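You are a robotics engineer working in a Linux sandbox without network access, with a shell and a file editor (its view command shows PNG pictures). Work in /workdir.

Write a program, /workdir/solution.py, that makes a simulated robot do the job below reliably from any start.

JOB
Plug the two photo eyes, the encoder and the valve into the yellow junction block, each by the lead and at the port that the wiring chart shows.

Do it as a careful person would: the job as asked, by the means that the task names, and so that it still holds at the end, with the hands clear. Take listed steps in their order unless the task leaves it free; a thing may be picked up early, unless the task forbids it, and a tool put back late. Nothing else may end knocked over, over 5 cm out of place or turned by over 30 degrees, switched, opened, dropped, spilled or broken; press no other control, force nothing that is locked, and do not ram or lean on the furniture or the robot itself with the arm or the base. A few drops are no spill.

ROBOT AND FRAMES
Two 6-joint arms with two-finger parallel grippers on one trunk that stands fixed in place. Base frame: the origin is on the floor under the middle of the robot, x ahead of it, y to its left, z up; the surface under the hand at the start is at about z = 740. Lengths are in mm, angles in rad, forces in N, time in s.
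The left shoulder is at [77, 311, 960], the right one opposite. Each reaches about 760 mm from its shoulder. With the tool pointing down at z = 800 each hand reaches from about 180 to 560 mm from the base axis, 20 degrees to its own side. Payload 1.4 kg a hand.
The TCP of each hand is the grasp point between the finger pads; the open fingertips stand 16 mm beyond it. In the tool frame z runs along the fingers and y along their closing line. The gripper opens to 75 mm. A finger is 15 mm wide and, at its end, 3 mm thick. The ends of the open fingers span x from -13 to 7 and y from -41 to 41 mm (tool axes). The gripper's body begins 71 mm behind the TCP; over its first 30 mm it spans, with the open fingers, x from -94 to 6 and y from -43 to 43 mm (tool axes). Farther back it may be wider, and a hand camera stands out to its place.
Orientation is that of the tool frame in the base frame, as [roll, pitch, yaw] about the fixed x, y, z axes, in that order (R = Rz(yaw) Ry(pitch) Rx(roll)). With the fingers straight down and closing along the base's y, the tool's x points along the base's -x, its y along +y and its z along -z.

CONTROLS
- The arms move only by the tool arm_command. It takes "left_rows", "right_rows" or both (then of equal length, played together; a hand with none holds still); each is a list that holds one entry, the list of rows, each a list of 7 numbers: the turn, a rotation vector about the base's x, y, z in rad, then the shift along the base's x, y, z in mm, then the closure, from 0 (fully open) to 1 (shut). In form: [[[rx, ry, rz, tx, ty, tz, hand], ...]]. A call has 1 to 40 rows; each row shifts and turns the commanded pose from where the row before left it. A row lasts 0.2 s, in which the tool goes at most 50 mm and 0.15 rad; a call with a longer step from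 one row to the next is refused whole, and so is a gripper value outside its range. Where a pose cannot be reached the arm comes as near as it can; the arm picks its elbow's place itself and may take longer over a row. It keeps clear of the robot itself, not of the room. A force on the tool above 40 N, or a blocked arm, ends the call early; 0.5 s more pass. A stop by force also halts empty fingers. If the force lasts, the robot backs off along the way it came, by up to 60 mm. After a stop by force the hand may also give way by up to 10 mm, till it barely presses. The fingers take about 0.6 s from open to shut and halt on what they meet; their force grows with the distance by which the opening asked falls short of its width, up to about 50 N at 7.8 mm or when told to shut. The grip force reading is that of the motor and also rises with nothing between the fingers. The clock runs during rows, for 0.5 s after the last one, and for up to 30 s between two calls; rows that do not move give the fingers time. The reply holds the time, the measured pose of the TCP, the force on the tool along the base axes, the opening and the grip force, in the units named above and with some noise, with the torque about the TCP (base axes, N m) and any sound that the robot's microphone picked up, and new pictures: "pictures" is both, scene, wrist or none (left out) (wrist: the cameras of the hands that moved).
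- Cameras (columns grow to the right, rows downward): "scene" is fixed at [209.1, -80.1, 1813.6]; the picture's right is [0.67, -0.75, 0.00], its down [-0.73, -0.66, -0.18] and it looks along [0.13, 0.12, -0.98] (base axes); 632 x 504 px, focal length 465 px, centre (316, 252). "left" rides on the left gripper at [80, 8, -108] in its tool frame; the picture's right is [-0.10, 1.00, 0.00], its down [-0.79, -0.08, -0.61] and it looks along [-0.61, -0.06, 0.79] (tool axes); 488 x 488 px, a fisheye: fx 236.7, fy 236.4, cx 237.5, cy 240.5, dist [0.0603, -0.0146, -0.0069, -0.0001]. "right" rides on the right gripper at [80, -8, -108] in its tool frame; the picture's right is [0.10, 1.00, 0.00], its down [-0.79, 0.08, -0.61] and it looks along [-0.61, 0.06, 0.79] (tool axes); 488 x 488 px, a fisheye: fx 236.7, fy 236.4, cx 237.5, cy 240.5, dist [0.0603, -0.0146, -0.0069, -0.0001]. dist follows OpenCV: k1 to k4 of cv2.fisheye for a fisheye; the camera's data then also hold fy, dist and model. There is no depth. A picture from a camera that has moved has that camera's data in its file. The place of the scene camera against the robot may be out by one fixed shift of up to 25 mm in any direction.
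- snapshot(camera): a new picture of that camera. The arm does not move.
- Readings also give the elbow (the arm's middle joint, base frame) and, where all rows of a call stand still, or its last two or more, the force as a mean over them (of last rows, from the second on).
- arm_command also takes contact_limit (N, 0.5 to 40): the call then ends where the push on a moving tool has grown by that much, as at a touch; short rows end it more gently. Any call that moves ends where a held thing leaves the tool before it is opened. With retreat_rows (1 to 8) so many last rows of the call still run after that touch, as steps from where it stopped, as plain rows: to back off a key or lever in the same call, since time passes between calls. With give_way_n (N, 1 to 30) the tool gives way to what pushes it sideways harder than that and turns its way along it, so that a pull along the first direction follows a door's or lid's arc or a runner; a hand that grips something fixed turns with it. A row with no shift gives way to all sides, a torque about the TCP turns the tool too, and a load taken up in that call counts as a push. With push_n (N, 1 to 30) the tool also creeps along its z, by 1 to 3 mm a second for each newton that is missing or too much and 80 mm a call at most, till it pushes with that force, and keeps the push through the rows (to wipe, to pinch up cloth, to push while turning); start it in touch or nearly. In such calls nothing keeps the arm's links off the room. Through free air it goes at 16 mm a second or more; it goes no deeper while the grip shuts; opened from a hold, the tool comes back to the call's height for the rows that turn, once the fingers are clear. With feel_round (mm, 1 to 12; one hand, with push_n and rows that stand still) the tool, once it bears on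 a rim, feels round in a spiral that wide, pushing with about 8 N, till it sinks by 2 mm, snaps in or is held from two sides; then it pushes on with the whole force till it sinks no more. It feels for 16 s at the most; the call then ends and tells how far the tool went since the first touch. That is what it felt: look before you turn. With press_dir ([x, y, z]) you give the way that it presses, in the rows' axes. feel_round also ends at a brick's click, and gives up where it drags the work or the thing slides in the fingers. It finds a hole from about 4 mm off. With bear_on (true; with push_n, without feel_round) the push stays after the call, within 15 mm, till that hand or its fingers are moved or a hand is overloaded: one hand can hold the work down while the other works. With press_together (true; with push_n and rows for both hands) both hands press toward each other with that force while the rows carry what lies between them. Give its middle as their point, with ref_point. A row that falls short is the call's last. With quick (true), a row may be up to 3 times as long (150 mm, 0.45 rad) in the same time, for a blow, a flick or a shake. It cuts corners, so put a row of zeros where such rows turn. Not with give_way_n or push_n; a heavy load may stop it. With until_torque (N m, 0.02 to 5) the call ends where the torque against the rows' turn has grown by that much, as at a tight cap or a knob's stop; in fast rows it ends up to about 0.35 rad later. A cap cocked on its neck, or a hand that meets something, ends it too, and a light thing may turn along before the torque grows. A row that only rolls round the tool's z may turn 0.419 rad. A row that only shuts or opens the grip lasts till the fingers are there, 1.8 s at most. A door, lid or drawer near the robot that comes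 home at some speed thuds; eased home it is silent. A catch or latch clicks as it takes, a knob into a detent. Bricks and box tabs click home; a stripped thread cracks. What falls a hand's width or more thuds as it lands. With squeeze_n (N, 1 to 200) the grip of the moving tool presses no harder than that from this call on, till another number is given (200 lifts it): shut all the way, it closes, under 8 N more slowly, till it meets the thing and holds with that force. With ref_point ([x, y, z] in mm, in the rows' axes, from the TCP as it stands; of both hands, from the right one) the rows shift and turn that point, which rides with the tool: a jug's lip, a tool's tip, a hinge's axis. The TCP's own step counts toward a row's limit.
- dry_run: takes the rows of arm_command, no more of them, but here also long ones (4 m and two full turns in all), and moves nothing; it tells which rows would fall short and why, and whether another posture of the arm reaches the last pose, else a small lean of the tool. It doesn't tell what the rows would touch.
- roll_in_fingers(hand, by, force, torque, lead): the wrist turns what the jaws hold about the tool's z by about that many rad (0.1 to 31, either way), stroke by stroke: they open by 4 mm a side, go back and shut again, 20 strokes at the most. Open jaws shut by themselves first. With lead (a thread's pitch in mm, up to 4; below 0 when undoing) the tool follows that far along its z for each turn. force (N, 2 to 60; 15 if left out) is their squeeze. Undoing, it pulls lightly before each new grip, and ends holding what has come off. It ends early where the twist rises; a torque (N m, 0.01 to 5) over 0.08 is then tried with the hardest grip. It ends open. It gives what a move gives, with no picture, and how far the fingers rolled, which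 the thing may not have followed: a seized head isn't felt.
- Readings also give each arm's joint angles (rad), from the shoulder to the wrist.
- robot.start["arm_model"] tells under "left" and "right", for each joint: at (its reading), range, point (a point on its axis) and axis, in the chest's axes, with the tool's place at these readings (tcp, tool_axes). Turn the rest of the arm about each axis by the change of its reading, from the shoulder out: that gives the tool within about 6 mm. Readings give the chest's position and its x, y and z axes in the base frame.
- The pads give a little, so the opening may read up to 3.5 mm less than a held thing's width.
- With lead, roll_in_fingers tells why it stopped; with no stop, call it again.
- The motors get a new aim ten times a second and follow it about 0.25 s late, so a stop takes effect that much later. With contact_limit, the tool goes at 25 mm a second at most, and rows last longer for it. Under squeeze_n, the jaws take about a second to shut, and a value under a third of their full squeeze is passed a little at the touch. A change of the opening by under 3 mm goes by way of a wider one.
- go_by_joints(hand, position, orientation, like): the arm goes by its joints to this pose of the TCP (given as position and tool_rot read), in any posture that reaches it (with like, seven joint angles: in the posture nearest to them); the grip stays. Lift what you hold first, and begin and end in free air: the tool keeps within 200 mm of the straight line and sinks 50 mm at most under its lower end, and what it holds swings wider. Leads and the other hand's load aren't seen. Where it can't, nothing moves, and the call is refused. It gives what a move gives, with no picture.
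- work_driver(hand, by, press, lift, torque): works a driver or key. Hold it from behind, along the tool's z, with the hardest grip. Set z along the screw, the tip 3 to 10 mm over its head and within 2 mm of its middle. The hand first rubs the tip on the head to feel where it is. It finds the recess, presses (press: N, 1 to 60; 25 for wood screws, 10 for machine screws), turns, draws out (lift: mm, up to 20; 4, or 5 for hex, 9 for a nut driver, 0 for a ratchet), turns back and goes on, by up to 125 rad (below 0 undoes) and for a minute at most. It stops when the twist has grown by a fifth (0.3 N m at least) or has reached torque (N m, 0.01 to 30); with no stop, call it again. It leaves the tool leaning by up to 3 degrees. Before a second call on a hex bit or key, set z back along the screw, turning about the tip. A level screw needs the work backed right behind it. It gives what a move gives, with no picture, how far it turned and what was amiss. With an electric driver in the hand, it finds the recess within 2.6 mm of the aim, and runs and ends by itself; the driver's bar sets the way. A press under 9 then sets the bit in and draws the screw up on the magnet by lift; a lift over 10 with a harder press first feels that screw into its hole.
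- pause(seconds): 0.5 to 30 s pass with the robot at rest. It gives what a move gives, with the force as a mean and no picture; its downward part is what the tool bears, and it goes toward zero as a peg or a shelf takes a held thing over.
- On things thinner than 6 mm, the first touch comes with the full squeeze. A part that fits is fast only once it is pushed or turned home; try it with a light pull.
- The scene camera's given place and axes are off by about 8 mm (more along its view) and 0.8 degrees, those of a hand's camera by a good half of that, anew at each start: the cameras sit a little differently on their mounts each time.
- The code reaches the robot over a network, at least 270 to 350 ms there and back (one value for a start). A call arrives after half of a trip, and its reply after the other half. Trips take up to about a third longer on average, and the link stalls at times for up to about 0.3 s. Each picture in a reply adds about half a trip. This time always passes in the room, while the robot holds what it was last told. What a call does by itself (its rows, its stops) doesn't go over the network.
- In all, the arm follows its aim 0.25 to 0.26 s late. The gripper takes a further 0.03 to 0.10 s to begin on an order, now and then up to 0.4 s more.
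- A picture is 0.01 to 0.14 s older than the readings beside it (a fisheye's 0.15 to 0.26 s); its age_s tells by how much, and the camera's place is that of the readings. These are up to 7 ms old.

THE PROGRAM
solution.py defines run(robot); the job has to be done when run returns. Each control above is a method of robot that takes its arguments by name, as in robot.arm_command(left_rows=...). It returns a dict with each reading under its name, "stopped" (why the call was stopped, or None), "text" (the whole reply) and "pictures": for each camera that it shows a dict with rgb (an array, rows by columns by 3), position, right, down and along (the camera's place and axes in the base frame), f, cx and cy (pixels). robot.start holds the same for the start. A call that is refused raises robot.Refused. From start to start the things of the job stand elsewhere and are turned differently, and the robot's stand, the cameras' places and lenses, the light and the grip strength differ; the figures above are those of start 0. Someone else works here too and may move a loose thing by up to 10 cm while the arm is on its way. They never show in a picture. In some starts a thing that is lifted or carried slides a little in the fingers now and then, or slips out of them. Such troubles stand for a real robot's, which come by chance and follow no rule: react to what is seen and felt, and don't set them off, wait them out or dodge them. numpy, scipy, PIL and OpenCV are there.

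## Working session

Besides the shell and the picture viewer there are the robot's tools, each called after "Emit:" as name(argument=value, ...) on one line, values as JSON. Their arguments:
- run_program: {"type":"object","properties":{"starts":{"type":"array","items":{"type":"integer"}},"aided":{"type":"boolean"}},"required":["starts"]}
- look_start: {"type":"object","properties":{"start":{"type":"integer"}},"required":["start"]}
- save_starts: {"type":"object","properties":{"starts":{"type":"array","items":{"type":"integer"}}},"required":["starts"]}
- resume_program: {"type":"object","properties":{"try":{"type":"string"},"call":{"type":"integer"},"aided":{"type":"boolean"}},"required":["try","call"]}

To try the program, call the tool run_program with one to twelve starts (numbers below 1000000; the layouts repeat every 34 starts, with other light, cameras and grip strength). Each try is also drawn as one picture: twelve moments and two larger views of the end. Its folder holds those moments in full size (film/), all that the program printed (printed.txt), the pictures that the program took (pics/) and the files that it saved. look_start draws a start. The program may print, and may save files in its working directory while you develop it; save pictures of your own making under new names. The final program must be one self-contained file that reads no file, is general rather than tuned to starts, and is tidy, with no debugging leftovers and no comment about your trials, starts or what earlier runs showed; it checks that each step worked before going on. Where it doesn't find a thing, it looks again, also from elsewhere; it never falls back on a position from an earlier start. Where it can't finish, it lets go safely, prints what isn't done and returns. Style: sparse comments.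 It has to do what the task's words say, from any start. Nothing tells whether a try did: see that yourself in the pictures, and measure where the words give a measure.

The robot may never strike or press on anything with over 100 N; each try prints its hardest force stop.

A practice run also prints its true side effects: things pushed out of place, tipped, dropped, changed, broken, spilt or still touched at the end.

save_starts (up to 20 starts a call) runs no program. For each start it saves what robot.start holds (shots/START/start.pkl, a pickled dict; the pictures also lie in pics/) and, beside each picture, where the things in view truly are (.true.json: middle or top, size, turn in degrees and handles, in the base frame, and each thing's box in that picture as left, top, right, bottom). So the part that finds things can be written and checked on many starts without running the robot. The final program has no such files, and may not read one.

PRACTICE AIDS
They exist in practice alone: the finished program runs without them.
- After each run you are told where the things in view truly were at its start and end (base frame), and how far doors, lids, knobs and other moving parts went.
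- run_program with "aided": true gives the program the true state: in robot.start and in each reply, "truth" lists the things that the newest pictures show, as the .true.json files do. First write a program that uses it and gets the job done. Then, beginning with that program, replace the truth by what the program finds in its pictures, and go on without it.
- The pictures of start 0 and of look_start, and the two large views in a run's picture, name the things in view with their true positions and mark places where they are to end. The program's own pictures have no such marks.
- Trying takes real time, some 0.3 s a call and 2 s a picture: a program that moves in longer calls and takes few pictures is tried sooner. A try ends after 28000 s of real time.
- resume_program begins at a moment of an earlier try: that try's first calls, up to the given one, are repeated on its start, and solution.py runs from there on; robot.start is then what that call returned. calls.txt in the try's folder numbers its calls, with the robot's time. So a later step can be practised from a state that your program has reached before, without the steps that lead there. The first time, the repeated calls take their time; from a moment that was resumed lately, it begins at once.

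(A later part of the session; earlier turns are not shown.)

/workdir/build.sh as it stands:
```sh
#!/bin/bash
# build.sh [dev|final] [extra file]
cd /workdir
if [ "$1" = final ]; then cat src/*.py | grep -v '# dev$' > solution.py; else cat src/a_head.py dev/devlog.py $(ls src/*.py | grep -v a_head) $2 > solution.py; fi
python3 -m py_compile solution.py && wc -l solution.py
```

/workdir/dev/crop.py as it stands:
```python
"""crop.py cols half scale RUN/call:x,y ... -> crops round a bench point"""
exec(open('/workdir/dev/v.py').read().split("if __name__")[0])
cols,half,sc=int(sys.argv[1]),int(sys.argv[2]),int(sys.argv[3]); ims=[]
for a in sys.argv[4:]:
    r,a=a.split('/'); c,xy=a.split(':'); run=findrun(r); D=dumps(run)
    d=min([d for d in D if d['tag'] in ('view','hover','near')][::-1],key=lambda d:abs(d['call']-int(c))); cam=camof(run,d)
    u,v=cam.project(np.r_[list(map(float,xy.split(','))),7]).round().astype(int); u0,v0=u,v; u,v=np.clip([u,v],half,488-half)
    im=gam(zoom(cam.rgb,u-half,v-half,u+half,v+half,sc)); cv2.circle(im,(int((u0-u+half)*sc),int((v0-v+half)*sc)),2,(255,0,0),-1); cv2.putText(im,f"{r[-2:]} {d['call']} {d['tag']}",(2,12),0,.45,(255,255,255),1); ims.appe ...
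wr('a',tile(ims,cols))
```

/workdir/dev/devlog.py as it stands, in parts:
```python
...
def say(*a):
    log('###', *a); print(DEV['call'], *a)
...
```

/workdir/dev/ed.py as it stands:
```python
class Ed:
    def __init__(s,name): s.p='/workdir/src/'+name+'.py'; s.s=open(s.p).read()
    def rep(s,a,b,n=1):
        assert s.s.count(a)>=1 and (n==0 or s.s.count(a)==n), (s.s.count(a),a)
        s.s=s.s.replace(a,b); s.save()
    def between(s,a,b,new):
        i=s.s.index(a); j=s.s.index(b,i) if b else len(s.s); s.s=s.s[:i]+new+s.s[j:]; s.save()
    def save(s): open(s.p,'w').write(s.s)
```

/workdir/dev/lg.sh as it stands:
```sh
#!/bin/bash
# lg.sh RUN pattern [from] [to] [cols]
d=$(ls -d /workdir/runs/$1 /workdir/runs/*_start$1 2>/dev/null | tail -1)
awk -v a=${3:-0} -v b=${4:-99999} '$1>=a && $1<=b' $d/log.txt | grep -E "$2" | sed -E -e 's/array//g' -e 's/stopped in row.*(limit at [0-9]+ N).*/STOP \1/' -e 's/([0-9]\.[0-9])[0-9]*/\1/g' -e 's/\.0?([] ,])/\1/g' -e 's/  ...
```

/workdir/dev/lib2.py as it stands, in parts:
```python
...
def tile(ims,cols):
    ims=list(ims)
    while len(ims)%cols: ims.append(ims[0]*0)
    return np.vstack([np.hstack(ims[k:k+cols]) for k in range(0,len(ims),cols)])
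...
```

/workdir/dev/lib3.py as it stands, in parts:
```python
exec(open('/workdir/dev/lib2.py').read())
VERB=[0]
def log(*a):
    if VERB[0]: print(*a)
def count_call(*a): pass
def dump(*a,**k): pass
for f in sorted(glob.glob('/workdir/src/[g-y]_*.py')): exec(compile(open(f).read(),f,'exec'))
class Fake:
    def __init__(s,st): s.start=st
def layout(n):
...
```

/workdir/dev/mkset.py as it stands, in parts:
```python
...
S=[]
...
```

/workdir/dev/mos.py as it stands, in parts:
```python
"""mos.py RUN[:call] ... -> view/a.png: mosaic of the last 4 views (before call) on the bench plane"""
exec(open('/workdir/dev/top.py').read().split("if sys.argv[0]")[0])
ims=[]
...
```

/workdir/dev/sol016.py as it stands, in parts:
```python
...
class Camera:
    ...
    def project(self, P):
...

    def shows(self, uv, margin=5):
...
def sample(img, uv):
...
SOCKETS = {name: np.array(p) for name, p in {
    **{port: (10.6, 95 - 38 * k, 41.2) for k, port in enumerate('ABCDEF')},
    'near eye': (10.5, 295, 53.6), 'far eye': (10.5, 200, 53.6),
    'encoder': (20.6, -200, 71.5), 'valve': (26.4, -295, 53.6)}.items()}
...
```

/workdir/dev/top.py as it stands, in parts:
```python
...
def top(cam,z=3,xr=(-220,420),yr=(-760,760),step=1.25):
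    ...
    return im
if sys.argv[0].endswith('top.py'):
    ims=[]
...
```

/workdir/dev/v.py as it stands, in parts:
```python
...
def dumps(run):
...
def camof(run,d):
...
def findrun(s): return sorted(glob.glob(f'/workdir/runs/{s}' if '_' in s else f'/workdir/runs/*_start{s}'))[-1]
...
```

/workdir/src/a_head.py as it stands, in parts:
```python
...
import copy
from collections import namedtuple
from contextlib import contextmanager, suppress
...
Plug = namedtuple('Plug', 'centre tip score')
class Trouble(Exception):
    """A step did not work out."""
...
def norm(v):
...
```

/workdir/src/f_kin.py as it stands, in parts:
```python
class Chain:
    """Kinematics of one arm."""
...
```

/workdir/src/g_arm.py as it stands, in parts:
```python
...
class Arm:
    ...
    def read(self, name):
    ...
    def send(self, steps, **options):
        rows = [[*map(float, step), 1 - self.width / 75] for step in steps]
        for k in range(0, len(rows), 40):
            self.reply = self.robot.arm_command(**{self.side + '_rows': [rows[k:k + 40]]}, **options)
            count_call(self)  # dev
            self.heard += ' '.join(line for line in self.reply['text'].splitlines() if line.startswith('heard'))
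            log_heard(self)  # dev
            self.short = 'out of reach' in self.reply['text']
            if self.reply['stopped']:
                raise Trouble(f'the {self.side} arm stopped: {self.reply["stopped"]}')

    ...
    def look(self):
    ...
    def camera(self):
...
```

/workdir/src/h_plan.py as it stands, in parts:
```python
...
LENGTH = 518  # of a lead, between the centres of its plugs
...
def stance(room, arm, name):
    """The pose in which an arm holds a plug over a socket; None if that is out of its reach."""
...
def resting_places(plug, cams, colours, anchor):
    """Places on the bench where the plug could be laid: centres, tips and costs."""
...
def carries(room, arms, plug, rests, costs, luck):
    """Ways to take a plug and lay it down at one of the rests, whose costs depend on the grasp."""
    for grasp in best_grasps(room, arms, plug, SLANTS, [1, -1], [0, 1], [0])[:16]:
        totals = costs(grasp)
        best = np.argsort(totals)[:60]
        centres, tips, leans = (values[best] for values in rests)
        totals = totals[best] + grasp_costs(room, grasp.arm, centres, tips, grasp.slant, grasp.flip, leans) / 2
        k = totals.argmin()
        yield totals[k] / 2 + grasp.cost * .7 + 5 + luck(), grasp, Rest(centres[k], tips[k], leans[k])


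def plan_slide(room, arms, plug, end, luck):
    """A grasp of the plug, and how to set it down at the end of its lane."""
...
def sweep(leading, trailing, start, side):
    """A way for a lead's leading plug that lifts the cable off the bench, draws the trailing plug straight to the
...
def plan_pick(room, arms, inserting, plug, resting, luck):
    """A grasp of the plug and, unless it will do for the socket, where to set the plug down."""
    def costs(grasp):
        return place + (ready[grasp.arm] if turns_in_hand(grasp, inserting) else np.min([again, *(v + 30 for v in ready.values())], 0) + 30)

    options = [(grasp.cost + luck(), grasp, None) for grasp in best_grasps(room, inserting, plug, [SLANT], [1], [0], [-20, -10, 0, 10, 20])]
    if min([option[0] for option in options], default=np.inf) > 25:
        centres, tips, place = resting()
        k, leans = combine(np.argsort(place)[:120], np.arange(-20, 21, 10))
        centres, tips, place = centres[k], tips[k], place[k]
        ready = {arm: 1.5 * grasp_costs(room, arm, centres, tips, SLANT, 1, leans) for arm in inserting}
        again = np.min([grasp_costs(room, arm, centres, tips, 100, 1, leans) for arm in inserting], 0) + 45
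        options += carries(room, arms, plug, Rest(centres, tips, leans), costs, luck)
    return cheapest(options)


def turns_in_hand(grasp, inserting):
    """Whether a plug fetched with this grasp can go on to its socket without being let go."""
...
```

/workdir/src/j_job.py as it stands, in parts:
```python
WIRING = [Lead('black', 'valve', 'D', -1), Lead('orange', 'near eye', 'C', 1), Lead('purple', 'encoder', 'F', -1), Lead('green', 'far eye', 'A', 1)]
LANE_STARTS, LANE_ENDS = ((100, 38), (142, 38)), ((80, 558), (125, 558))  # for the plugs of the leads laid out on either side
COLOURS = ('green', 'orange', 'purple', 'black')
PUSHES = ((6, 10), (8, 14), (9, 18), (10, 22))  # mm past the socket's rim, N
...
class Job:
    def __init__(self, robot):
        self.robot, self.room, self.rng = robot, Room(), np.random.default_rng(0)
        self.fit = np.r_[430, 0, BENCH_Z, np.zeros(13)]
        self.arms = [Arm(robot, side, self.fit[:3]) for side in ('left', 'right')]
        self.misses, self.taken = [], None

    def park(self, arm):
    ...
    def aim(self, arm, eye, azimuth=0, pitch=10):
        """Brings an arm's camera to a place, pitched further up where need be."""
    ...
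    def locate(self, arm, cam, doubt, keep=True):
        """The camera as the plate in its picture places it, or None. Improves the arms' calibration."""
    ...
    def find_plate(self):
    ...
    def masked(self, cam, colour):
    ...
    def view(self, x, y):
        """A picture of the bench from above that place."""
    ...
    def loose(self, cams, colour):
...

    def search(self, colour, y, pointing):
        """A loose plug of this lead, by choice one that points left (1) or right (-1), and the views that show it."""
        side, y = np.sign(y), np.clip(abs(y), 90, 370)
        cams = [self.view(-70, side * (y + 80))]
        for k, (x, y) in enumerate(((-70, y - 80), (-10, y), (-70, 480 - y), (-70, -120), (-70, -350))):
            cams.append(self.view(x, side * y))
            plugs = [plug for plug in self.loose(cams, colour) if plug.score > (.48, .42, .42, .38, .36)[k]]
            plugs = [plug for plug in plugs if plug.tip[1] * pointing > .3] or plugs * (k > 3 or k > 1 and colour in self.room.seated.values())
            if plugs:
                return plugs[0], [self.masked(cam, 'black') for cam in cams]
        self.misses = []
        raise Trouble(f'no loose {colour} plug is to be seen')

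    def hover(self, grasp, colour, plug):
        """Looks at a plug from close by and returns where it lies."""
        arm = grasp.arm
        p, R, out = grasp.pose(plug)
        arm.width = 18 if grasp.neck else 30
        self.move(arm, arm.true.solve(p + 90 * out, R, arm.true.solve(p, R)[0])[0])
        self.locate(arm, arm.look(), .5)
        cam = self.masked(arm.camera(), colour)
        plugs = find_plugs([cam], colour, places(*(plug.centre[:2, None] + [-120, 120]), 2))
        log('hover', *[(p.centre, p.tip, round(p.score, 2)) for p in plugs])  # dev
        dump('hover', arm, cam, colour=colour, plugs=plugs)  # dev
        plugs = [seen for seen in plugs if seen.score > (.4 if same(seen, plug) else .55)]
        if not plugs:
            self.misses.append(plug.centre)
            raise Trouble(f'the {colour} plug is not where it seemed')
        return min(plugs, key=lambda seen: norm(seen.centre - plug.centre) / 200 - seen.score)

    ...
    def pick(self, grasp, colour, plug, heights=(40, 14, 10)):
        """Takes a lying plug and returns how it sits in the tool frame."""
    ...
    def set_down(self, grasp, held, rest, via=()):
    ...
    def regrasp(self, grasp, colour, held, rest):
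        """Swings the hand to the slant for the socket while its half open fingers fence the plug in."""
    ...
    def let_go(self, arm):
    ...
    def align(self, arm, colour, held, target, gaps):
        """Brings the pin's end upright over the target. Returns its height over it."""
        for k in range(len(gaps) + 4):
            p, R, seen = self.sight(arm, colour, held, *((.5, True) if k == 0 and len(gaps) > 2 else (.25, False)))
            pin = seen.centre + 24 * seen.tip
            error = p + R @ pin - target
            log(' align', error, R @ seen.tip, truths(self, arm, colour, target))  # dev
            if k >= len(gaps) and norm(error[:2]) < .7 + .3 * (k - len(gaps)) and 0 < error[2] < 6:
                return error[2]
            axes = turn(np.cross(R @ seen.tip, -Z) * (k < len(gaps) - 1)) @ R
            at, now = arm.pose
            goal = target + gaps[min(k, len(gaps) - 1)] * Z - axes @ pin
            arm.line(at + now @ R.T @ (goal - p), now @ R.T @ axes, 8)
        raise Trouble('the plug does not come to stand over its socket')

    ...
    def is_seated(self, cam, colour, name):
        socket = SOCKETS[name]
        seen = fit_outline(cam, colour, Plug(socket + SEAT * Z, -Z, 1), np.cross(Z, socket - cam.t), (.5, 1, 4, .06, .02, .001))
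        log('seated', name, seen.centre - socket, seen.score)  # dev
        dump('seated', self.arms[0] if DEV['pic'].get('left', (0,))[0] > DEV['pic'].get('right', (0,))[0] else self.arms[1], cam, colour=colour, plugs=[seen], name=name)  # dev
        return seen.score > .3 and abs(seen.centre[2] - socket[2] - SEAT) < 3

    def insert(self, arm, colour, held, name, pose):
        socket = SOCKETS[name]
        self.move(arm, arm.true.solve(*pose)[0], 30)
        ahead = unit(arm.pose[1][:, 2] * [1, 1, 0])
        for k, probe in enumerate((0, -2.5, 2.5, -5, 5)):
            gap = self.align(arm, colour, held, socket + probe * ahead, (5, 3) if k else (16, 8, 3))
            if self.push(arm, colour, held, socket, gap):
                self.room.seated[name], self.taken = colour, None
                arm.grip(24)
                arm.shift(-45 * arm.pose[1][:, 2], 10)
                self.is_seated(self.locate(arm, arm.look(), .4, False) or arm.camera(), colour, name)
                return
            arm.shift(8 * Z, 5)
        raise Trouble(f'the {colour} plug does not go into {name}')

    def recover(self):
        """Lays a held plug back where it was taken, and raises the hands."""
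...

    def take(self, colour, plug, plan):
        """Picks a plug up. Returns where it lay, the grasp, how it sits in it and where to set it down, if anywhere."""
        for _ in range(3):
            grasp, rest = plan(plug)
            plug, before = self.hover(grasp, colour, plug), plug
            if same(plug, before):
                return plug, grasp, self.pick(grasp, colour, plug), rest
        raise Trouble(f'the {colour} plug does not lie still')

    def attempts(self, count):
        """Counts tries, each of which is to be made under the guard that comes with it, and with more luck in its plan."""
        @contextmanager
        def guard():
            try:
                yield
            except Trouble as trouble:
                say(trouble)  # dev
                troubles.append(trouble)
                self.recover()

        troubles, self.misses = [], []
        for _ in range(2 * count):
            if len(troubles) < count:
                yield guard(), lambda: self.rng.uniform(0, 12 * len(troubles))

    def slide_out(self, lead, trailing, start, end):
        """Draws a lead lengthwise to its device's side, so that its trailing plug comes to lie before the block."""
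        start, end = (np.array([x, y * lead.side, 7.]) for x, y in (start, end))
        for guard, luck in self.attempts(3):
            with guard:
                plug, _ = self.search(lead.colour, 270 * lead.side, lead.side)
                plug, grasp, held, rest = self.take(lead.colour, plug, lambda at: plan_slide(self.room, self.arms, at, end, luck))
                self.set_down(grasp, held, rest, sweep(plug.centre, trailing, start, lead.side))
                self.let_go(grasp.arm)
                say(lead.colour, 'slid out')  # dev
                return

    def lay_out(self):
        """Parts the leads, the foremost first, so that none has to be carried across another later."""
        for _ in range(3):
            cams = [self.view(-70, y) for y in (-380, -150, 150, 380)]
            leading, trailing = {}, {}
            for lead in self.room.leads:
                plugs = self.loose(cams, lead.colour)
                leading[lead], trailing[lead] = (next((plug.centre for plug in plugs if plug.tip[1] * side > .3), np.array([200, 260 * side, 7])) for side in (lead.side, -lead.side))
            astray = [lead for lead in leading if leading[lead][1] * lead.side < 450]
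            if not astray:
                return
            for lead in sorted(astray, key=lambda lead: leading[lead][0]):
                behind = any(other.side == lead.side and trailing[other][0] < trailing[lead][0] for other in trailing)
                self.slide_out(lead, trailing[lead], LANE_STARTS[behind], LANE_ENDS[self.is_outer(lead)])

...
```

```bash
cd /workdir && export OMP_NUM_THREADS=1; python3 - <<'E'
exec(open('/workdir/dev/ed.py').read())
e=Ed('a_head'); e.rep("from collections import namedtuple","from collections import Counter, namedtuple")
e=Ed('g_arm')
e.rep("""            self.reply = self.robot.arm_command(**{self.side + '_rows': [rows[k:k + 40]]}, **options)
""","""            try:
                self.reply = self.robot.arm_command(**{self.side + '_rows': [rows[k:k + 40]]}, **options)
            except self.robot.Refused as refusal:
                raise Trouble(f'the {self.side} arm refused: {refusal}') from refusal
""")
e.rep("""f'the {self.side} arm stopped: {self.reply["stopped"]}'""","""f'the {self.side} arm {self.reply["stopped"].split(" (the")[0]}'""")
e=Ed('h_plan')
e.rep("+ 5 + luck(), grasp","+ 5 + bias(grasp), grasp"); e.rep("grasp.cost + luck()","grasp.cost + bias(grasp)"); e.rep("luck","bias",0)
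e=Ed('j_job')
e.between("LANE_STARTS","COLOURS =","""LANE_START, LANE_GAP = (100, 38), 38  # where the trailing plug of a lead is laid, and how far behind each that lies there
LANE_ENDS = (80, 558), (125, 558)  # for the leading plugs of the inner and the outer lead on either side
""")
e.rep("self.misses, self.taken = [], None","self.misses, self.fumbles, self.taken = [], [], None")
e.between("    def search(","    def hover(",'''    def search(self, colour, near, reach):
        """A loose plug of this lead within reach of that y, and the views that show it."""
        side, y = np.sign(near), np.clip(abs(near), 90, 370)
        cams = [self.view(-70, side * (y + 80))]
        for x, y, least in ((-70, y - 80, .55), (-10, y, .5), (-70, 480 - y, .48), (-70, -120, .45), (-70, -350, .42)):
            cams.append(self.view(x, side * y))
            for plug in self.loose(cams, colour):
                if plug.score > least and abs(plug.centre[1] - near) < reach:
                    return plug, [self.masked(cam, 'black') for cam in cams]
        self.misses = []
        raise Trouble(f'no loose {colour} plug is to be seen')

    def survey(self, leads):
        """Where the plugs of these leads lie, first the one that is further to the device's side."""
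        cams, ends = [self.view(-70, y) for y in (-380, -150, 150, 380)], {}
        for lead in leads:
            plugs = [plug for plug in self.loose(cams, lead.colour) if plug.score > .45] or [Plug(np.array([200, LENGTH / 2, 7]), Y, 0)]
            first = plugs[0].centre
            second = next((plug.centre for plug in plugs if norm(plug.centre - first) > 200), first - LENGTH * np.sign(plugs[0].tip[1]) * Y)
            ends[lead] = sorted((first, second), key=lambda centre: -centre[1] * lead.side)
        return ends

''')
e.rep("(.4 if same(seen, plug) else .55)","(.42 if same(seen, plug) else .6)")
e.rep("""            if k >= len(gaps) and norm(error[:2]) < .7 + .3 * (k - len(gaps)) and 0 < error[2] < 6:""","""            if k >= len(gaps) and norm(error[:2]) < (.7, 1, 1.5, 2.5)[k - len(gaps)] and 0 < error[2] < 6:""")
e.rep("return seen.score > .3 and abs(","return seen.score > .4 and abs(")
e.rep("""                self.is_seated(self.locate(arm, arm.look(), .4, False) or arm.camera(), colour, name)
""","")
e.between("    def take(",None,'''    @contextmanager
    def guarded(self):
        try:
            yield
        except Trouble as trouble:
            say(trouble)  # dev
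            self.recover()

    def attempts(self, count):
        """Yields for each try a bias on the planner's costs: more chance, and less of the grasps that have failed."""
        self.misses, self.fumbles = [], []
        for k in range(count):
            yield lambda grasp: self.rng.uniform(0, 8 * k) + 35 * self.fumbles.count(grasp.neck)

    def take(self, colour, plug, plan):
        """Picks a plug up. Returns where it lay, the grasp, how it sits in it and where to set it down, if anywhere."""
        for _ in range(3):
            grasp, rest = plan(plug)
            plug, before = self.hover(grasp, colour, plug), plug
            if same(plug, before):
                break
        try:
            return plug, grasp, self.pick(grasp, colour, plug), rest
        except Trouble:
            self.fumbles.append(grasp.neck)
            raise

    def slide_out(self, lead, leading, trailing, waiting):
        """Draws a lead lengthwise to its device's side, so that its trailing plug comes to lie before the block."""
        start = np.array([LANE_START[0] + waiting * LANE_GAP, LANE_START[1] * lead.side, 7.])
        end = np.array([*LANE_ENDS[is_outer(lead, self.room.leads)], 7.]) * [1, lead.side, 1]
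        for bias in self.attempts(4):
            with self.guarded():
                plug, _ = self.search(lead.colour, leading[1], 240)
                plug, grasp, held, rest = self.take(lead.colour, plug, lambda at: plan_slide(self.room, self.arms, at, end, bias))
                self.set_down(grasp, held, rest, sweep(plug.centre, trailing, start, lead.side))
                self.let_go(grasp.arm)
                say(lead.colour, 'slid out')  # dev
                return

    def connect(self, lead, name, y):
        """Brings a plug of a lead into the named socket; of two loose ones, that near this y."""
        colour, others = lead.colour, set(COLOURS) - {lead.colour}
        stances = {arm: pose for arm in self.arms if (pose := stance(self.room, arm, name))}
        anchor = next((SOCKETS[other] for other, seated in self.room.seated.items() if seated == colour), None)
        for bias in self.attempts(5 if stances else 0):
            with self.guarded():
                plug, cams = self.search(colour, y, 240 if anchor is None else np.inf)
                _, grasp, held, rest = self.take(colour, plug, lambda at: plan_pick(self.room, self.arms, list(stances), at, lambda: resting_places(at, cams, others, anchor), bias))
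                y = SOCKETS[name][1] / 2 + plug.centre[1] / 2
                if rest:
                    y = rest.centre[1]
                    self.set_down(grasp, held, rest)
                    if not turns_in_hand(grasp, stances):
                        self.let_go(grasp.arm)
                        say(colour, 'fetched')  # dev
                        continue
                    held = self.regrasp(grasp, colour, held, rest)
                self.insert(grasp.arm, colour, held, name, stances[grasp.arm])
                say(colour, name, 'in')  # dev
                return

    def wire_block(self):
        """Lays the leads out from front to back, so that none is drawn across another, and plugs each into the block
        as soon as its cable would not arch over a port that is still to be served."""
        laid, tries = [], Counter()
        while leads := [lead for lead in self.room.leads if lead.port not in self.room.seated and tries[lead] < 5]:
            ends = self.survey(leads)
            laid = [lead for lead in leads if lead.device in self.room.seated or tries[lead] > 2 or lead in laid and ends[lead][0][1] * lead.side > 440]
            lead = next((lead for lead in laid if not is_outer(lead, leads)), None)
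            if lead:
                self.connect(lead, lead.port, ends[lead][1][1])
                laid.remove(lead)
            else:
                lead = min((lead for lead in leads if lead not in laid), key=lambda lead: depth(*ends[lead]))
                self.slide_out(lead, *ends[lead], len(laid))
                laid.append(lead)
            tries[lead] += 1

    def wire_devices(self):
        for lead in sorted(self.room.leads, key=lambda lead: is_outer(lead, self.room.leads)):
            if lead.device not in self.room.seated:
                self.connect(lead, lead.device, 440 * lead.side)

    def inspect(self):
        """Looks at each plug in its socket, and forgets those that are no longer there."""
        for name, colour in list(self.room.seated.items()):
            y = SOCKETS[name][1]
            arm = self.arms[0 if y > 0 else 1]
            for aside in (20, -50, 80):
                self.aim(arm, (-150, y + aside * arm.sign, 240), 0, 35)
                cam = self.locate(arm, arm.look(), .6, False)
                if cam and self.is_seated(cam, colour, name):
                    break
            else:
                say(name, 'is empty')  # dev
                del self.room.seated[name]

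    def undone(self):
        return [f'the {lead.colour} lead is not plugged into {name}' for lead in self.room.leads for name in (lead.device, lead.port) if name not in self.room.seated]


def is_outer(lead, leads):
    return any(other.side == lead.side and abs(SOCKETS[other.device][1]) < abs(SOCKETS[lead.device][1]) for other in leads)


def depth(one, other):
    """How far back a lead with these ends lies at the middle of the plate."""
    return np.interp(0, *np.array(sorted([one[1::-1].tolist(), other[1::-1].tolist()])).T)


def same(plug, other):
    return norm(plug.centre - other.centre) < 20 and plug.tip @ other.tip > .95


def run(robot):
    job = Job(robot)
    job.find_plate()
    for arm in job.arms:  # dev
        for eye, pitch in (((-30, 40, 260), 45), ((-90, 150, 330), 40)):  # dev
            job.aim(arm, np.array(eye) * [1, arm.sign, 1], 0, pitch)  # dev
            dump('chart', arm, arm.look())  # dev
    job.room.leads = WIRING
    for _ in range(2):
        for step in (job.wire_block, job.wire_devices, job.inspect):
            with job.guarded():
                step()
        if not job.undone():
            break
    for arm in job.arms:
        with job.guarded():
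            job.park(arm)
    for line in job.undone():
        print('Not done:', line)
''')
E
./build.sh dev; python3 - <<'E'
exec(open('/workdir/dev/lib3.py').read())
print(depth(np.array([145,-379,7.]),np.array([269,121,7.])), depth(np.array([125,558,7.]),np.array([100,38,7.])))
E
```

```text
1474 solution.py
238.99200000000002 100.0
```

```bash
cd /workdir && sed -i '/y = SOCKETS\[name\]\[1\] \/ 2 + plug.centre/d' src/j_job.py && ./build.sh dev
```

```text
1473 solution.py
```

Emit:
run_program(starts=[46,57,38,27,62,0,39,40], aided=true)

```text
start 46: the program ran to its end; ended at 2909 s after 972 calls; force stops 5, the hardest at 47 N; side effects: test black lead a on the floor; test black lead b on the floor; picture: runs/025_start46/film.png
truly, at the start (base frame, mm): orange lead middle [508.0, 46.0, 743.0]; orange plug middle [486.0, 305.0, 747.0], turned -176.0 degrees; orange plug middle [529.0, -213.0, 747.0], turned 5.0 degrees; green lead middle [438.0, -57.0, 743.0]; green plug middle [437.0, 202.0, 747.0], turned 180.0 degrees; green plug middle [440.0, -317.0, 747.0], turned 180.0 degrees; purple lead middle [604.0, -55.0, 744.0]; purple plug middle [566.0, 200.0, 746.0], turned 6.0 degrees; purple plug middle [633.0, -311.0, 746.0], turned 176.0 degrees; black lead middle [499.0, -123.0, 743.0]; black plug middle [472.0, 135.0, 747.0], turned -175.0 degrees; black plug middle [527.0, -382.0, 747.0], turned -174.0 degrees
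truly, at the end (base frame, mm): orange lead middle [407.0, 128.0, 880.0]; orange plug middle [351.0, 245.0, 808.0], turned 65.0 degrees; orange plug middle [350.0, -31.0, 795.0], turned -100.0 degrees; green lead middle [417.0, 126.0, 890.0]; green plug middle [350.0, 150.0, 807.0], turned 59.0 degrees; green plug middle [350.0, 44.0, 796.0], turned -103.0 degrees; purple lead middle [372.0, -227.0, 812.0]; purple plug middle [350.0, -145.0, 795.0], turned -62.0 degrees; purple plug middle [362.0, -252.0, 827.0], turned 112.0 degrees; wiring chart middle [604.0, -328.0, 877.0], turned -177.0 degrees
61 green slid out
115 green A in
154 black slid out
193 orange slid out
272 orange C in
312 purple slid out
375 purple F in
424 black slid out
486 purple encoder in
530 green far eye in
546 no loose black plug is to be seen
561 no loose black plug is to be seen
576 no loose black plug is to be seen
591 no loose black plug is to be seen
606 no loose black plug is to be seen
645 orange near eye in
686 the right arm stopped in row 5 (right hand): the force on the tool passed its limit at 41 N
692 the right arm stopped in row 5 (right hand): the force on the tool passed its limit at 47 N
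698 the right arm stopped in row 4 (right hand): the force on the tool passed its limit at 40 N
704 the right arm stopped in row 3 (right hand): the force on the tool passed its limit at 40 N
720 the right arm stopped in row 7 (right hand): the force on the tool passed its limit at 40 N
734 no loose black plug is to be seen
750 no loose black plug is to be seen
766 no loose black plug is to be seen
793 no loose black plug is to be seen
809 no loose black plug is to be seen
825 no loose black plug is to be seen
841 no loose black plug is to be seen
879 no loose black plug is to be seen
895 no loose black plug is to be seen
911 no loose black plug is to be seen
927 no loose black plug is to be seen
943 no loose black plug is to be seen
Not done: the black lead is not plugged into valve
Not done: the black lead is not plugged into D

start 57: the program ran to its end; ended at 6239 s after 2061 calls; force stops 4, the hardest at 41 N; side effects: none; picture: runs/025_start57/film.png
truly, at the start (base frame, mm): orange lead middle [588.0, 110.0, 743.0]; orange plug middle [557.0, 366.0, 747.0], turned 4.0 degrees; orange plug middle [627.0, -146.0, 747.0], turned 8.0 degrees; green lead middle [540.0, -11.0, 743.0]; green plug middle [533.0, 249.0, 747.0], turned -179.0 degrees; green plug middle [547.0, -270.0, 747.0], turned -179.0 degrees; purple lead middle [724.0, 31.0, 746.0]; purple plug middle [778.0, 281.0, 746.0], turned -6.0 degrees; purple plug middle [668.0, -222.0, 747.0], turned 169.0 degrees; black lead middle [579.0, 30.0, 744.0]; black plug middle [587.0, 288.0, 747.0], turned 180.0 degrees; black plug middle [597.0, -228.0, 746.0], turned 7.0 degrees
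truly, at the end (base frame, mm): orange lead middle [509.0, 168.0, 895.0]; orange plug middle [451.0, 295.0, 807.0], turned 33.0 degrees; orange plug middle [450.0, 19.0, 795.0], turned -179.0 degrees; green lead middle [516.0, 164.0, 907.0]; green plug middle [450.0, 200.0, 807.0], turned 59.0 degrees; green plug middle [450.0, 95.0, 795.0], turned 169.0 degrees; purple lead middle [533.0, -178.0, 799.0]; purple plug middle [640.0, -168.0, 747.0], turned -27.0 degrees; purple plug middle [460.0, -200.0, 825.0], turned -87.0 degrees; black lead middle [493.0, -340.0, 790.0]; black plug middle [635.0, -215.0, 751.0], turned -99.0 degrees; black plug middle [465.0, -295.0, 808.0], turned -68.0 degrees
789 the plug is out of reach
793 the plug is out of reach
797 the plug is out of reach
811 the plug is out of reach
815 the plug is out of reach
819 the plug is out of reach
823 the plug is out of reach
827 the plug is out of reach
864 the right arm stopped in row 9 (right hand): the force on the tool passed its limit at 40 N
925 purple encoder in
968 green far eye in
983 no loose black plug is to be seen
997 no loose black plug is to be seen
1011 no loose black plug is to be seen
1025 no loose black plug is to be seen
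1039 no loose black plug is to be seen
1079 orange near eye in
1120 no loose purple plug is to be seen
1135 no loose purple plug is to be seen
1150 no loose purple plug is to be seen
1165 no loose purple plug is to be seen
1180 no loose purple plug is to be seen
1203 no loose purple plug is to be seen
1218 no loose purple plug is to be seen
1233 no loose purple plug is to be seen
1248 no loose purple plug is to be seen
1263 no loose purple plug is to be seen
1286 no loose purple plug is to be seen
1301 no loose purple plug is to be seen
1316 no loose purple plug is to be seen
1331 no loose purple plug is to be seen
1346 no loose purple plug is to be seen
1369 no loose purple plug is to be seen
1384 no loose purple plug is to be seen
1399 no loose purple plug is to be seen
1414 no loose purple plug is to be seen
1429 no loose purple plug is to be seen
1452 no loose purple plug is to be seen
1467 no loose purple plug is to be seen
1482 no loose purple plug is to be seen
1497 no loose purple plug is to be seen
1512 no loose purple plug is to be seen
1535 no loose black plug is to be seen
1550 no loose black plug is to be seen
1580 black slid out
1599 the black plug is not where it seemed
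1615 no loose black plug is to be seen
1626 the black plug is not where it seemed
1642 no loose black plug is to be seen
1653 the black plug is not where it seemed
1695 black slid out
1712 the black plug is not where it seemed
1728 no loose black plug is to be seen
1737 the black plug is not where it seemed
1756 the black plug is not where it seemed
1769 no loose black plug is to be seen
1790 the black plug is not where it seemed
1806 no loose black plug is to be seen
1821 no loose black plug is to be seen
1836 no loose black plug is to be seen
1847 the black plug is not where it seemed
1877 black fetched
1991 the black plug does not go into valve
2039 black valve in
Not done: the black lead is not plugged into D
Not done: the purple lead is not plugged into F

start 38: the program ran to its end; ended at 2534 s after 1111 calls; force stops 1, the hardest at 41 N; side effects: none; picture: runs/025_start38/film.png
truly, at the start (base frame, mm): orange lead middle [644.0, 30.0, 744.0]; orange plug middle [619.0, 289.0, 747.0], turned -173.0 degrees; orange plug middle [703.0, -220.0, 747.0], turned 24.0 degrees; green lead middle [636.0, -163.0, 743.0]; green plug middle [588.0, 89.0, 747.0], turned 7.0 degrees; green plug middle [669.0, -416.0, 747.0], turned -7.0 degrees; purple lead middle [742.0, -160.0, 743.0]; purple plug middle [736.0, 100.0, 747.0], turned -179.0 degrees; purple plug middle [749.0, -420.0, 747.0], turned 2.0 degrees; black lead middle [667.0, -53.0, 744.0]; black plug middle [703.0, 204.0, 747.0], turned 172.0 degrees; black plug middle [630.0, -310.0, 746.0], turned -7.0 degrees
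truly, at the end (base frame, mm): orange lead middle [557.0, 78.0, 805.0]; orange plug middle [499.0, 194.0, 811.0], turned 22.0 degrees; orange plug middle [501.0, -80.0, 797.0], turned -159.0 degrees; green lead middle [556.0, 23.0, 809.0]; green plug middle [499.0, 100.0, 808.0], turned -67.0 degrees; green plug middle [500.0, -5.0, 795.0], turned 20.0 degrees; purple lead middle [584.0, -277.0, 893.0]; purple plug middle [500.0, -195.0, 796.0], turned -22.0 degrees; purple plug middle [510.0, -300.0, 825.0], turned -164.0 degrees; black lead middle [579.0, -255.0, 881.0]; black plug middle [500.0, -119.0, 795.0], turned -4.0 degrees; black plug middle [516.0, -395.0, 807.0], turned -154.0 degrees
62 green slid out
109 green A in
136 the right arm stopped in row 8 (right hand): the force on the tool passed its limit at 41 N
170 black slid out
216 orange slid out
270 orange C in
311 purple slid out
362 purple F in
412 black D in
452 purple encoder in
481 the green plug has sprung away
519 lost sight of the green plug
563 the fingers missed the green plug
607 the fingers missed the green plug
651 the fingers missed the green plug
718 black valve in
783 orange near eye in
792 A is empty
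855 green slid out
885 the fingers missed the green plug
915 green fetched
992 green A in
1019 green fetched
1081 green far eye in

start 27: the program ran to its end; ended at 1621 s after 666 calls; force stops 2, the hardest at 43 N; side effects: none; picture: runs/025_start27/film.png
truly, at the start (base frame, mm): orange lead middle [574.0, 90.0, 743.0]; orange plug middle [530.0, 347.0, 747.0], turned -171.0 degrees; orange plug middle [631.0, -164.0, 747.0], turned 14.0 degrees; green lead middle [547.0, -16.0, 743.0]; green plug middle [535.0, 244.0, 747.0], turned 3.0 degrees; green plug middle [559.0, -275.0, 747.0], turned -177.0 degrees; purple lead middle [647.0, -106.0, 743.0]; purple plug middle [666.0, 153.0, 747.0], turned 175.0 degrees; purple plug middle [628.0, -365.0, 747.0], turned -4.0 degrees; black lead middle [613.0, 72.0, 744.0]; black plug middle [664.0, 326.0, 746.0], turned -12.0 degrees; black plug middle [561.0, -183.0, 747.0], turned 172.0 degrees
truly, at the end (base frame, mm): orange lead middle [513.0, 167.0, 889.0]; orange plug middle [450.0, 295.0, 807.0], turned 26.0 degrees; orange plug middle [451.0, 19.0, 795.0], turned -159.0 degrees; green lead middle [520.0, 167.0, 899.0]; green plug middle [450.0, 200.0, 807.0], turned 30.0 degrees; green plug middle [450.0, 95.0, 795.0], turned -156.0 degrees; purple lead middle [517.0, -162.0, 922.0]; purple plug middle [450.0, -95.0, 795.0], turned 4.0 degrees; purple plug middle [460.0, -201.0, 825.0], turned 157.0 degrees; black lead middle [509.0, -165.0, 905.0]; black plug middle [450.0, -19.0, 795.0], turned -2.0 degrees; black plug middle [466.0, -296.0, 808.0], turned -171.0 degrees
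61 green slid out
120 the left arm stopped in row 4 (left hand): the force on the tool passed its limit at 43 N
168 green A in
208 black slid out
246 orange slid out
298 orange C in
339 purple slid out
368 the fingers missed the purple plug
411 purple F in
426 the right arm stopped in row 14 (right hand): the force on the tool passed its limit at 40 N
466 black D in
506 purple encoder in
550 green far eye in
592 black valve in
632 orange near eye in

start 62: the program ran to its end; ended at 1742 s after 715 calls; force stops 0; side effects: none; picture: runs/025_start62/film.png
truly, at the start (base frame, mm): orange lead middle [528.0, -90.0, 743.0]; orange plug middle [534.0, 169.0, 747.0], turned 178.0 degrees; orange plug middle [521.0, -350.0, 747.0], turned -1.0 degrees; green lead middle [461.0, 37.0, 744.0]; green plug middle [457.0, 296.0, 747.0], turned -177.0 degrees; green plug middle [434.0, -219.0, 747.0], turned 169.0 degrees; purple lead middle [579.0, -176.0, 743.0]; purple plug middle [590.0, 84.0, 747.0], turned 177.0 degrees; purple plug middle [568.0, -435.0, 747.0], turned -2.0 degrees; black lead middle [477.0, -36.0, 744.0]; black plug middle [441.0, 220.0, 747.0], turned -167.0 degrees; black plug middle [473.0, -293.0, 746.0], turned -8.0 degrees
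truly, at the end (base frame, mm): orange lead middle [405.0, 127.0, 887.0]; orange plug middle [350.0, 245.0, 807.0], turned 60.0 degrees; orange plug middle [350.0, -31.0, 795.0], turned -101.0 degrees; green lead middle [414.0, 125.0, 898.0]; green plug middle [350.0, 150.0, 807.0], turned 68.0 degrees; green plug middle [350.0, 45.0, 795.0], turned -141.0 degrees; purple lead middle [424.0, -225.0, 909.0]; purple plug middle [350.0, -145.0, 795.0], turned -45.0 degrees; purple plug middle [360.0, -251.0, 825.0], turned 159.0 degrees; black lead middle [461.0, -249.0, 804.0]; black plug middle [443.0, -42.0, 747.0], turned -167.0 degrees; black plug middle [366.0, -345.0, 807.0], turned -126.0 degrees
61 green slid out
109 green A in
150 black slid out
189 orange slid out
264 orange C in
304 purple slid out
356 purple F in
405 black slid out
467 purple encoder in
513 green far eye in
558 black valve in
603 orange near eye in
Not done: the black lead is not plugged into D

start 0: the program ran to its end; ended at 1703 s after 700 calls; force stops 4, the hardest at 40 N; side effects: none; picture: runs/025_start0/film.png
truly, at the start (base frame, mm): orange lead middle [632.0, -25.0, 744.0]; orange plug middle [644.0, 232.0, 747.0], turned 173.0 degrees; orange plug middle [628.0, -282.0, 747.0], turned -1.0 degrees; green lead middle [550.0, -54.0, 743.0]; green plug middle [556.0, 206.0, 747.0], turned -1.0 degrees; green plug middle [543.0, -313.0, 747.0], turned 178.0 degrees; purple lead middle [678.0, 94.0, 743.0]; purple plug middle [695.0, 353.0, 747.0], turned 176.0 degrees; purple plug middle [662.0, -165.0, 747.0], turned -3.0 degrees; black lead middle [620.0, 56.0, 744.0]; black plug middle [630.0, 314.0, 746.0], turned -5.0 degrees; black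 plug middle [611.0, -203.0, 747.0], turned -180.0 degrees
truly, at the end (base frame, mm): orange lead middle [509.0, 170.0, 894.0]; orange plug middle [451.0, 295.0, 807.0], turned 39.0 degrees; orange plug middle [450.0, 19.0, 796.0], turned -158.0 degrees; green lead middle [518.0, 158.0, 905.0]; green plug middle [450.0, 200.0, 807.0], turned 23.0 degrees; green plug middle [450.0, 95.0, 795.0], turned -158.0 degrees; purple lead middle [519.0, -161.0, 920.0]; purple plug middle [450.0, -95.0, 796.0], turned 3.0 degrees; purple plug middle [460.0, -201.0, 826.0], turned 159.0 degrees; black lead middle [502.0, -164.0, 910.0]; black plug middle [450.0, -19.0, 796.0], turned 5.0 degrees; black plug middle [466.0, -296.0, 807.0], turned -172.0 degrees
61 green slid out
111 green A in
151 black slid out
190 orange slid out
241 orange C in
282 purple slid out
311 the fingers missed the purple plug
354 purple F in
370 the right arm stopped in row 1 (right hand): the force on the tool passed its limit at 40 N
380 the right arm stopped in row 6 (right hand): the force on the tool changed by as much as was asked; the commanded pose now lies on the row's line, as far along as the tool got
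392 the right arm stopped in row 1 (right hand): the force on the tool passed its limit at 40 N
400 the right arm stopped in row 13 (right hand): the force on the tool passed its limit at 40 N
405 the right arm stopped in row 13 (right hand): the force on the tool passed its limit at 40 N
448 black slid out
497 black D in
539 purple encoder in
581 green far eye in
623 black valve in
666 orange near eye in

start 39: the program ran to its end; ended at 2908 s after 1271 calls; force stops 62, the hardest at 47 N; side effects: none; picture: runs/025_start39/film.png
truly, at the start (base frame, mm): orange lead middle [678.0, 32.0, 744.0]; orange plug middle [619.0, 281.0, 746.0], turned 27.0 degrees; orange plug middle [692.0, -227.0, 747.0], turned -178.0 degrees; green lead middle [600.0, -43.0, 743.0]; green plug middle [593.0, 216.0, 747.0], turned -179.0 degrees; green plug middle [607.0, -303.0, 747.0], turned -179.0 degrees; purple lead middle [744.0, 6.0, 743.0]; purple plug middle [725.0, 265.0, 747.0], turned -176.0 degrees; purple plug middle [762.0, -253.0, 747.0], turned 4.0 degrees; black lead middle [658.0, 107.0, 743.0]; black plug middle [682.0, 366.0, 747.0], turned -4.0 degrees; black plug middle [634.0, -151.0, 747.0], turned 174.0 degrees
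truly, at the end (base frame, mm): orange lead middle [572.0, 171.0, 860.0]; orange plug middle [500.0, 295.0, 807.0], turned 19.0 degrees; orange plug middle [500.0, 19.0, 796.0], turned -164.0 degrees; green lead middle [584.0, 172.0, 866.0]; green plug middle [500.0, 200.0, 807.0], turned 8.0 degrees; green plug middle [500.0, 95.0, 795.0], turned -159.0 degrees; purple lead middle [568.0, -149.0, 921.0]; purple plug middle [500.0, -95.0, 795.0], turned -21.0 degrees; purple plug middle [510.0, -200.0, 825.0], turned -157.0 degrees; black lead middle [562.0, -155.0, 902.0]; black plug middle [500.0, -19.0, 795.0], turned -22.0 degrees; black plug middle [516.0, -295.0, 807.0], turned -154.0 degrees
40 N
138 the right arm stopped in row 3 (right hand): the force on the tool passed its limit at 40 N
169 the right arm stopped in row 7 (right hand): the force on the tool passed its limit at 40 N
198 the right arm stopped in row 12 (right hand): the force on the tool passed its limit at 40 N
237 the right arm stopped in row 4 (right hand): the force on the tool passed its limit at 40 N
266 the right arm stopped in row 11 (right hand): the force on the tool passed its limit at 40 N
295 the right arm stopped in row 18 (right hand): the force on the tool passed its limit at 40 N
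321 the right arm stopped in row 2 (right hand): the force on the tool passed its limit at 40 N
356 the right arm stopped in row 4 (right hand): the force on the tool passed its limit at 40 N
376 the right arm stopped in row 1 (right hand): the force on the tool passed its limit at 40 N
406 the right arm stopped in row 6 (right hand): the force on the tool passed its limit at 40 N
435 the right arm stopped in row 30 (right hand): the force on the tool passed its limit at 40 N
481 orange slid out
532 orange C in
565 the right arm stopped in row 22 (right hand): the force on the tool passed its limit at 40 N
574 the right arm stopped in row 2 (right hand): the force on the tool passed its limit at 40 N
582 the right arm stopped in row 3 (right hand): the force on the tool passed its limit at 40 N
611 the right arm stopped in row 15 (right hand): the force on the tool passed its limit at 40 N
651 the right arm stopped in row 8 (right hand): the force on the tool passed its limit at 40 N
667 the right arm stopped in row 3 (right hand): the force on the tool passed its limit at 40 N
677 the right arm stopped in row 2 (right hand): the force on the tool passed its limit at 40 N
681 the right arm stopped in row 2 (right hand): the force on the tool passed its limit at 40 N
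720 the right arm stopped in row 13 (right hand): the force on the tool passed its limit at 40 N
752 the right arm stopped in row 10 (right hand): the force on the tool passed its limit at 40 N
780 the right arm stopped in row 4 (right hand): the force on the tool passed its limit at 40 N
791 the right arm stopped in row 3 (right hand): the force on the tool passed its limit at 40 N
822 no loose purple plug is to be seen
836 no loose purple plug is to be seen
910 purple F in
960 black D in
1042 the purple plug has slid in the fingers
1090 purple encoder in
1132 green far eye in
1196 black valve in
1237 orange near eye in

start 40: the program ran to its end; ended at 1637 s after 648 calls; force stops 0; side effects: none; picture: runs/025_start40/film.png
truly, at the start (base frame, mm): orange lead middle [692.0, 0.0, 743.0]; orange plug middle [691.0, 260.0, 747.0], turned 180.0 degrees; orange plug middle [692.0, -259.0, 747.0], turned 1.0 degrees; green lead middle [636.0, -98.0, 743.0]; green plug middle [592.0, 156.0, 747.0], turned 8.0 degrees; green plug middle [681.0, -351.0, 747.0], turned 7.0 degrees; purple lead middle [719.0, -209.0, 743.0]; purple plug middle [729.0, 50.0, 747.0], turned 177.0 degrees; purple plug middle [709.0, -469.0, 747.0], turned -2.0 degrees; black lead middle [624.0, -131.0, 744.0]; black plug middle [663.0, 122.0, 747.0], turned -174.0 degrees; black plug middle [614.0, -386.0, 746.0], turned 10.0 degrees
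truly, at the end (base frame, mm): orange lead middle [559.0, 69.0, 892.0]; orange plug middle [500.0, 195.0, 807.0], turned 26.0 degrees; orange plug middle [500.0, -81.0, 795.0], turned -160.0 degrees; green lead middle [574.0, 62.0, 900.0]; green plug middle [500.0, 100.0, 807.0], turned 31.0 degrees; green plug middle [501.0, -5.0, 796.0], turned -168.0 degrees; purple lead middle [570.0, -255.0, 921.0]; purple plug middle [500.0, -195.0, 795.0], turned -22.0 degrees; purple plug middle [511.0, -300.0, 826.0], turned -157.0 degrees; black lead middle [554.0, -260.0, 904.0]; black plug middle [500.0, -119.0, 797.0], turned 172.0 degrees; black plug middle [516.0, -395.0, 807.0], turned 10.0 degrees
63 green slid out
113 green A in
147 lost sight of the black plug
173 lost sight of the black plug
216 black slid out
253 orange slid out
305 orange C in
346 purple slid out
396 purple F in
445 black D in
485 purple encoder in
526 green far eye in
572 black valve in
614 orange near eye in
```

```bash
cd /workdir && export OMP_NUM_THREADS=1; cat > dev/surv.py <<'E'
"""surv.py RUN ... -> mosaics of each 4-view survey"""
exec(open('/workdir/dev/top.py').read().split("if sys.argv[0]")[0])
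ims=[]
for a in sys.argv[1:]:
    r,_,sel=a.partition(':'); run=findrun(r); D=[d for d in dumps(run) if d['tag']=='view']; n=0
    for i in range(len(D)-3):
        if np.abs(np.array([d['t'][1] for d in D[i:i+4]])-[-380,-150,150,380]).max()>45: continue
        n+=1
        if sel and str(n) not in sel.split(','): continue
        x,y=np.meshgrid(np.arange(330,-60,-2.),np.arange(630,-630,-2.),indexing='ij'); Pt=np.stack([x,y,np.full_like(x,3)],-1)
        best=np.full(x.shape,1e9); im=np.zeros(x.shape+(3,),np.float32)
        for d in D[i:i+4]:
            c=camof(run,d); uv=c.project(Pt); dd=norm(Pt-c.t); ok=c.shows(uv)&(sample(cv2.dilate(c.hidden,np.ones((9,9))),uv)==0)&(dd<best)
            im[ok]=sample(c.image,uv)[ok]; best[ok]=dd[ok]
        im=gam(im).copy(); cv2.putText(im,f"{r} #{n} {D[i+3]['call']}",(2,14),0,.5,(255,0,0),1); ims.append(im)
wr('a',tile(ims[:12],2))
E
python3 dev/surv.py 46:1,2,3,4,5,6,7,8,9,10; cat > dev/lgs.sh <<'E'
#!/bin/bash
/workdir/dev/lg.sh $1 "$2" $3 $4 400 | sed -E 's/^([0-9]+ search [a-z]+).* T /\1 T /; s/stopped in row/STOP/' | cut -c1-${5:-110}
E
chmod +x dev/lgs.sh; dev/lgs.sh 46 'stance|plan|###|!!|search black' 300 545
```

```text
312 ### purple slid out
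321 search black T [112 -62 9] 90 [136 -580 9] 90
321 stance F left -50 16.6
321 stance F right -40 16.6
326 plan 38.1 right [63 1 20 0 0 38.2] [140 -60 90 0]
371 !! heard: snap
375 ### purple F in
384 search black T [117 -19 8] 90 [133 -529 8] 90
384 stance D left 30 55.8
384 stance D right -35 56.6
394 search black T [117 -19 8] 90 [133 -529 8] 90
399 search black T [117 -19 8] 90 [133 -529 8] 90
399 plan 7.7 right [88 -1 0 0 0 0.8] [125 -558 -95 0]
424 ### black slid out
433 search black T [83 -280 7] 90 [139 -571 9] 87
433 stance D left 30 55.8
433 stance D right -35 56.6
443 search black T [83 -280 7] 90 [139 -571 9] 87
443 stance D left 30 55.8
443 stance D right -35 56.6
443 stance encoder left -40 13.3
443 stance encoder right -45 15.0
448 plan 1.7 right [63 1 0 0 0 1.7] None
466 !! heard: thud thud
482 !! heard: snap
486 ### purple encoder in
486 stance far eye left 40 15.9
486 stance far eye right 50 16.6
492 plan 1.7 left [63 1 0 0 0 1.7] None
526 !! heard: snap
530 ### green far eye in
530 stance valve left -40 22.1
530 stance valve right 40 13.3
536 search black T [228 -786 -732] 90 [-40 -689 -725] 60
538 search black T [228 -786 -732] 90 [-40 -689 -725] 60
540 search black T [228 -786 -732] 90 [-40 -689 -725] 60
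544 search black T [228 -786 -732] 90 [-40 -689 -725] 60
```

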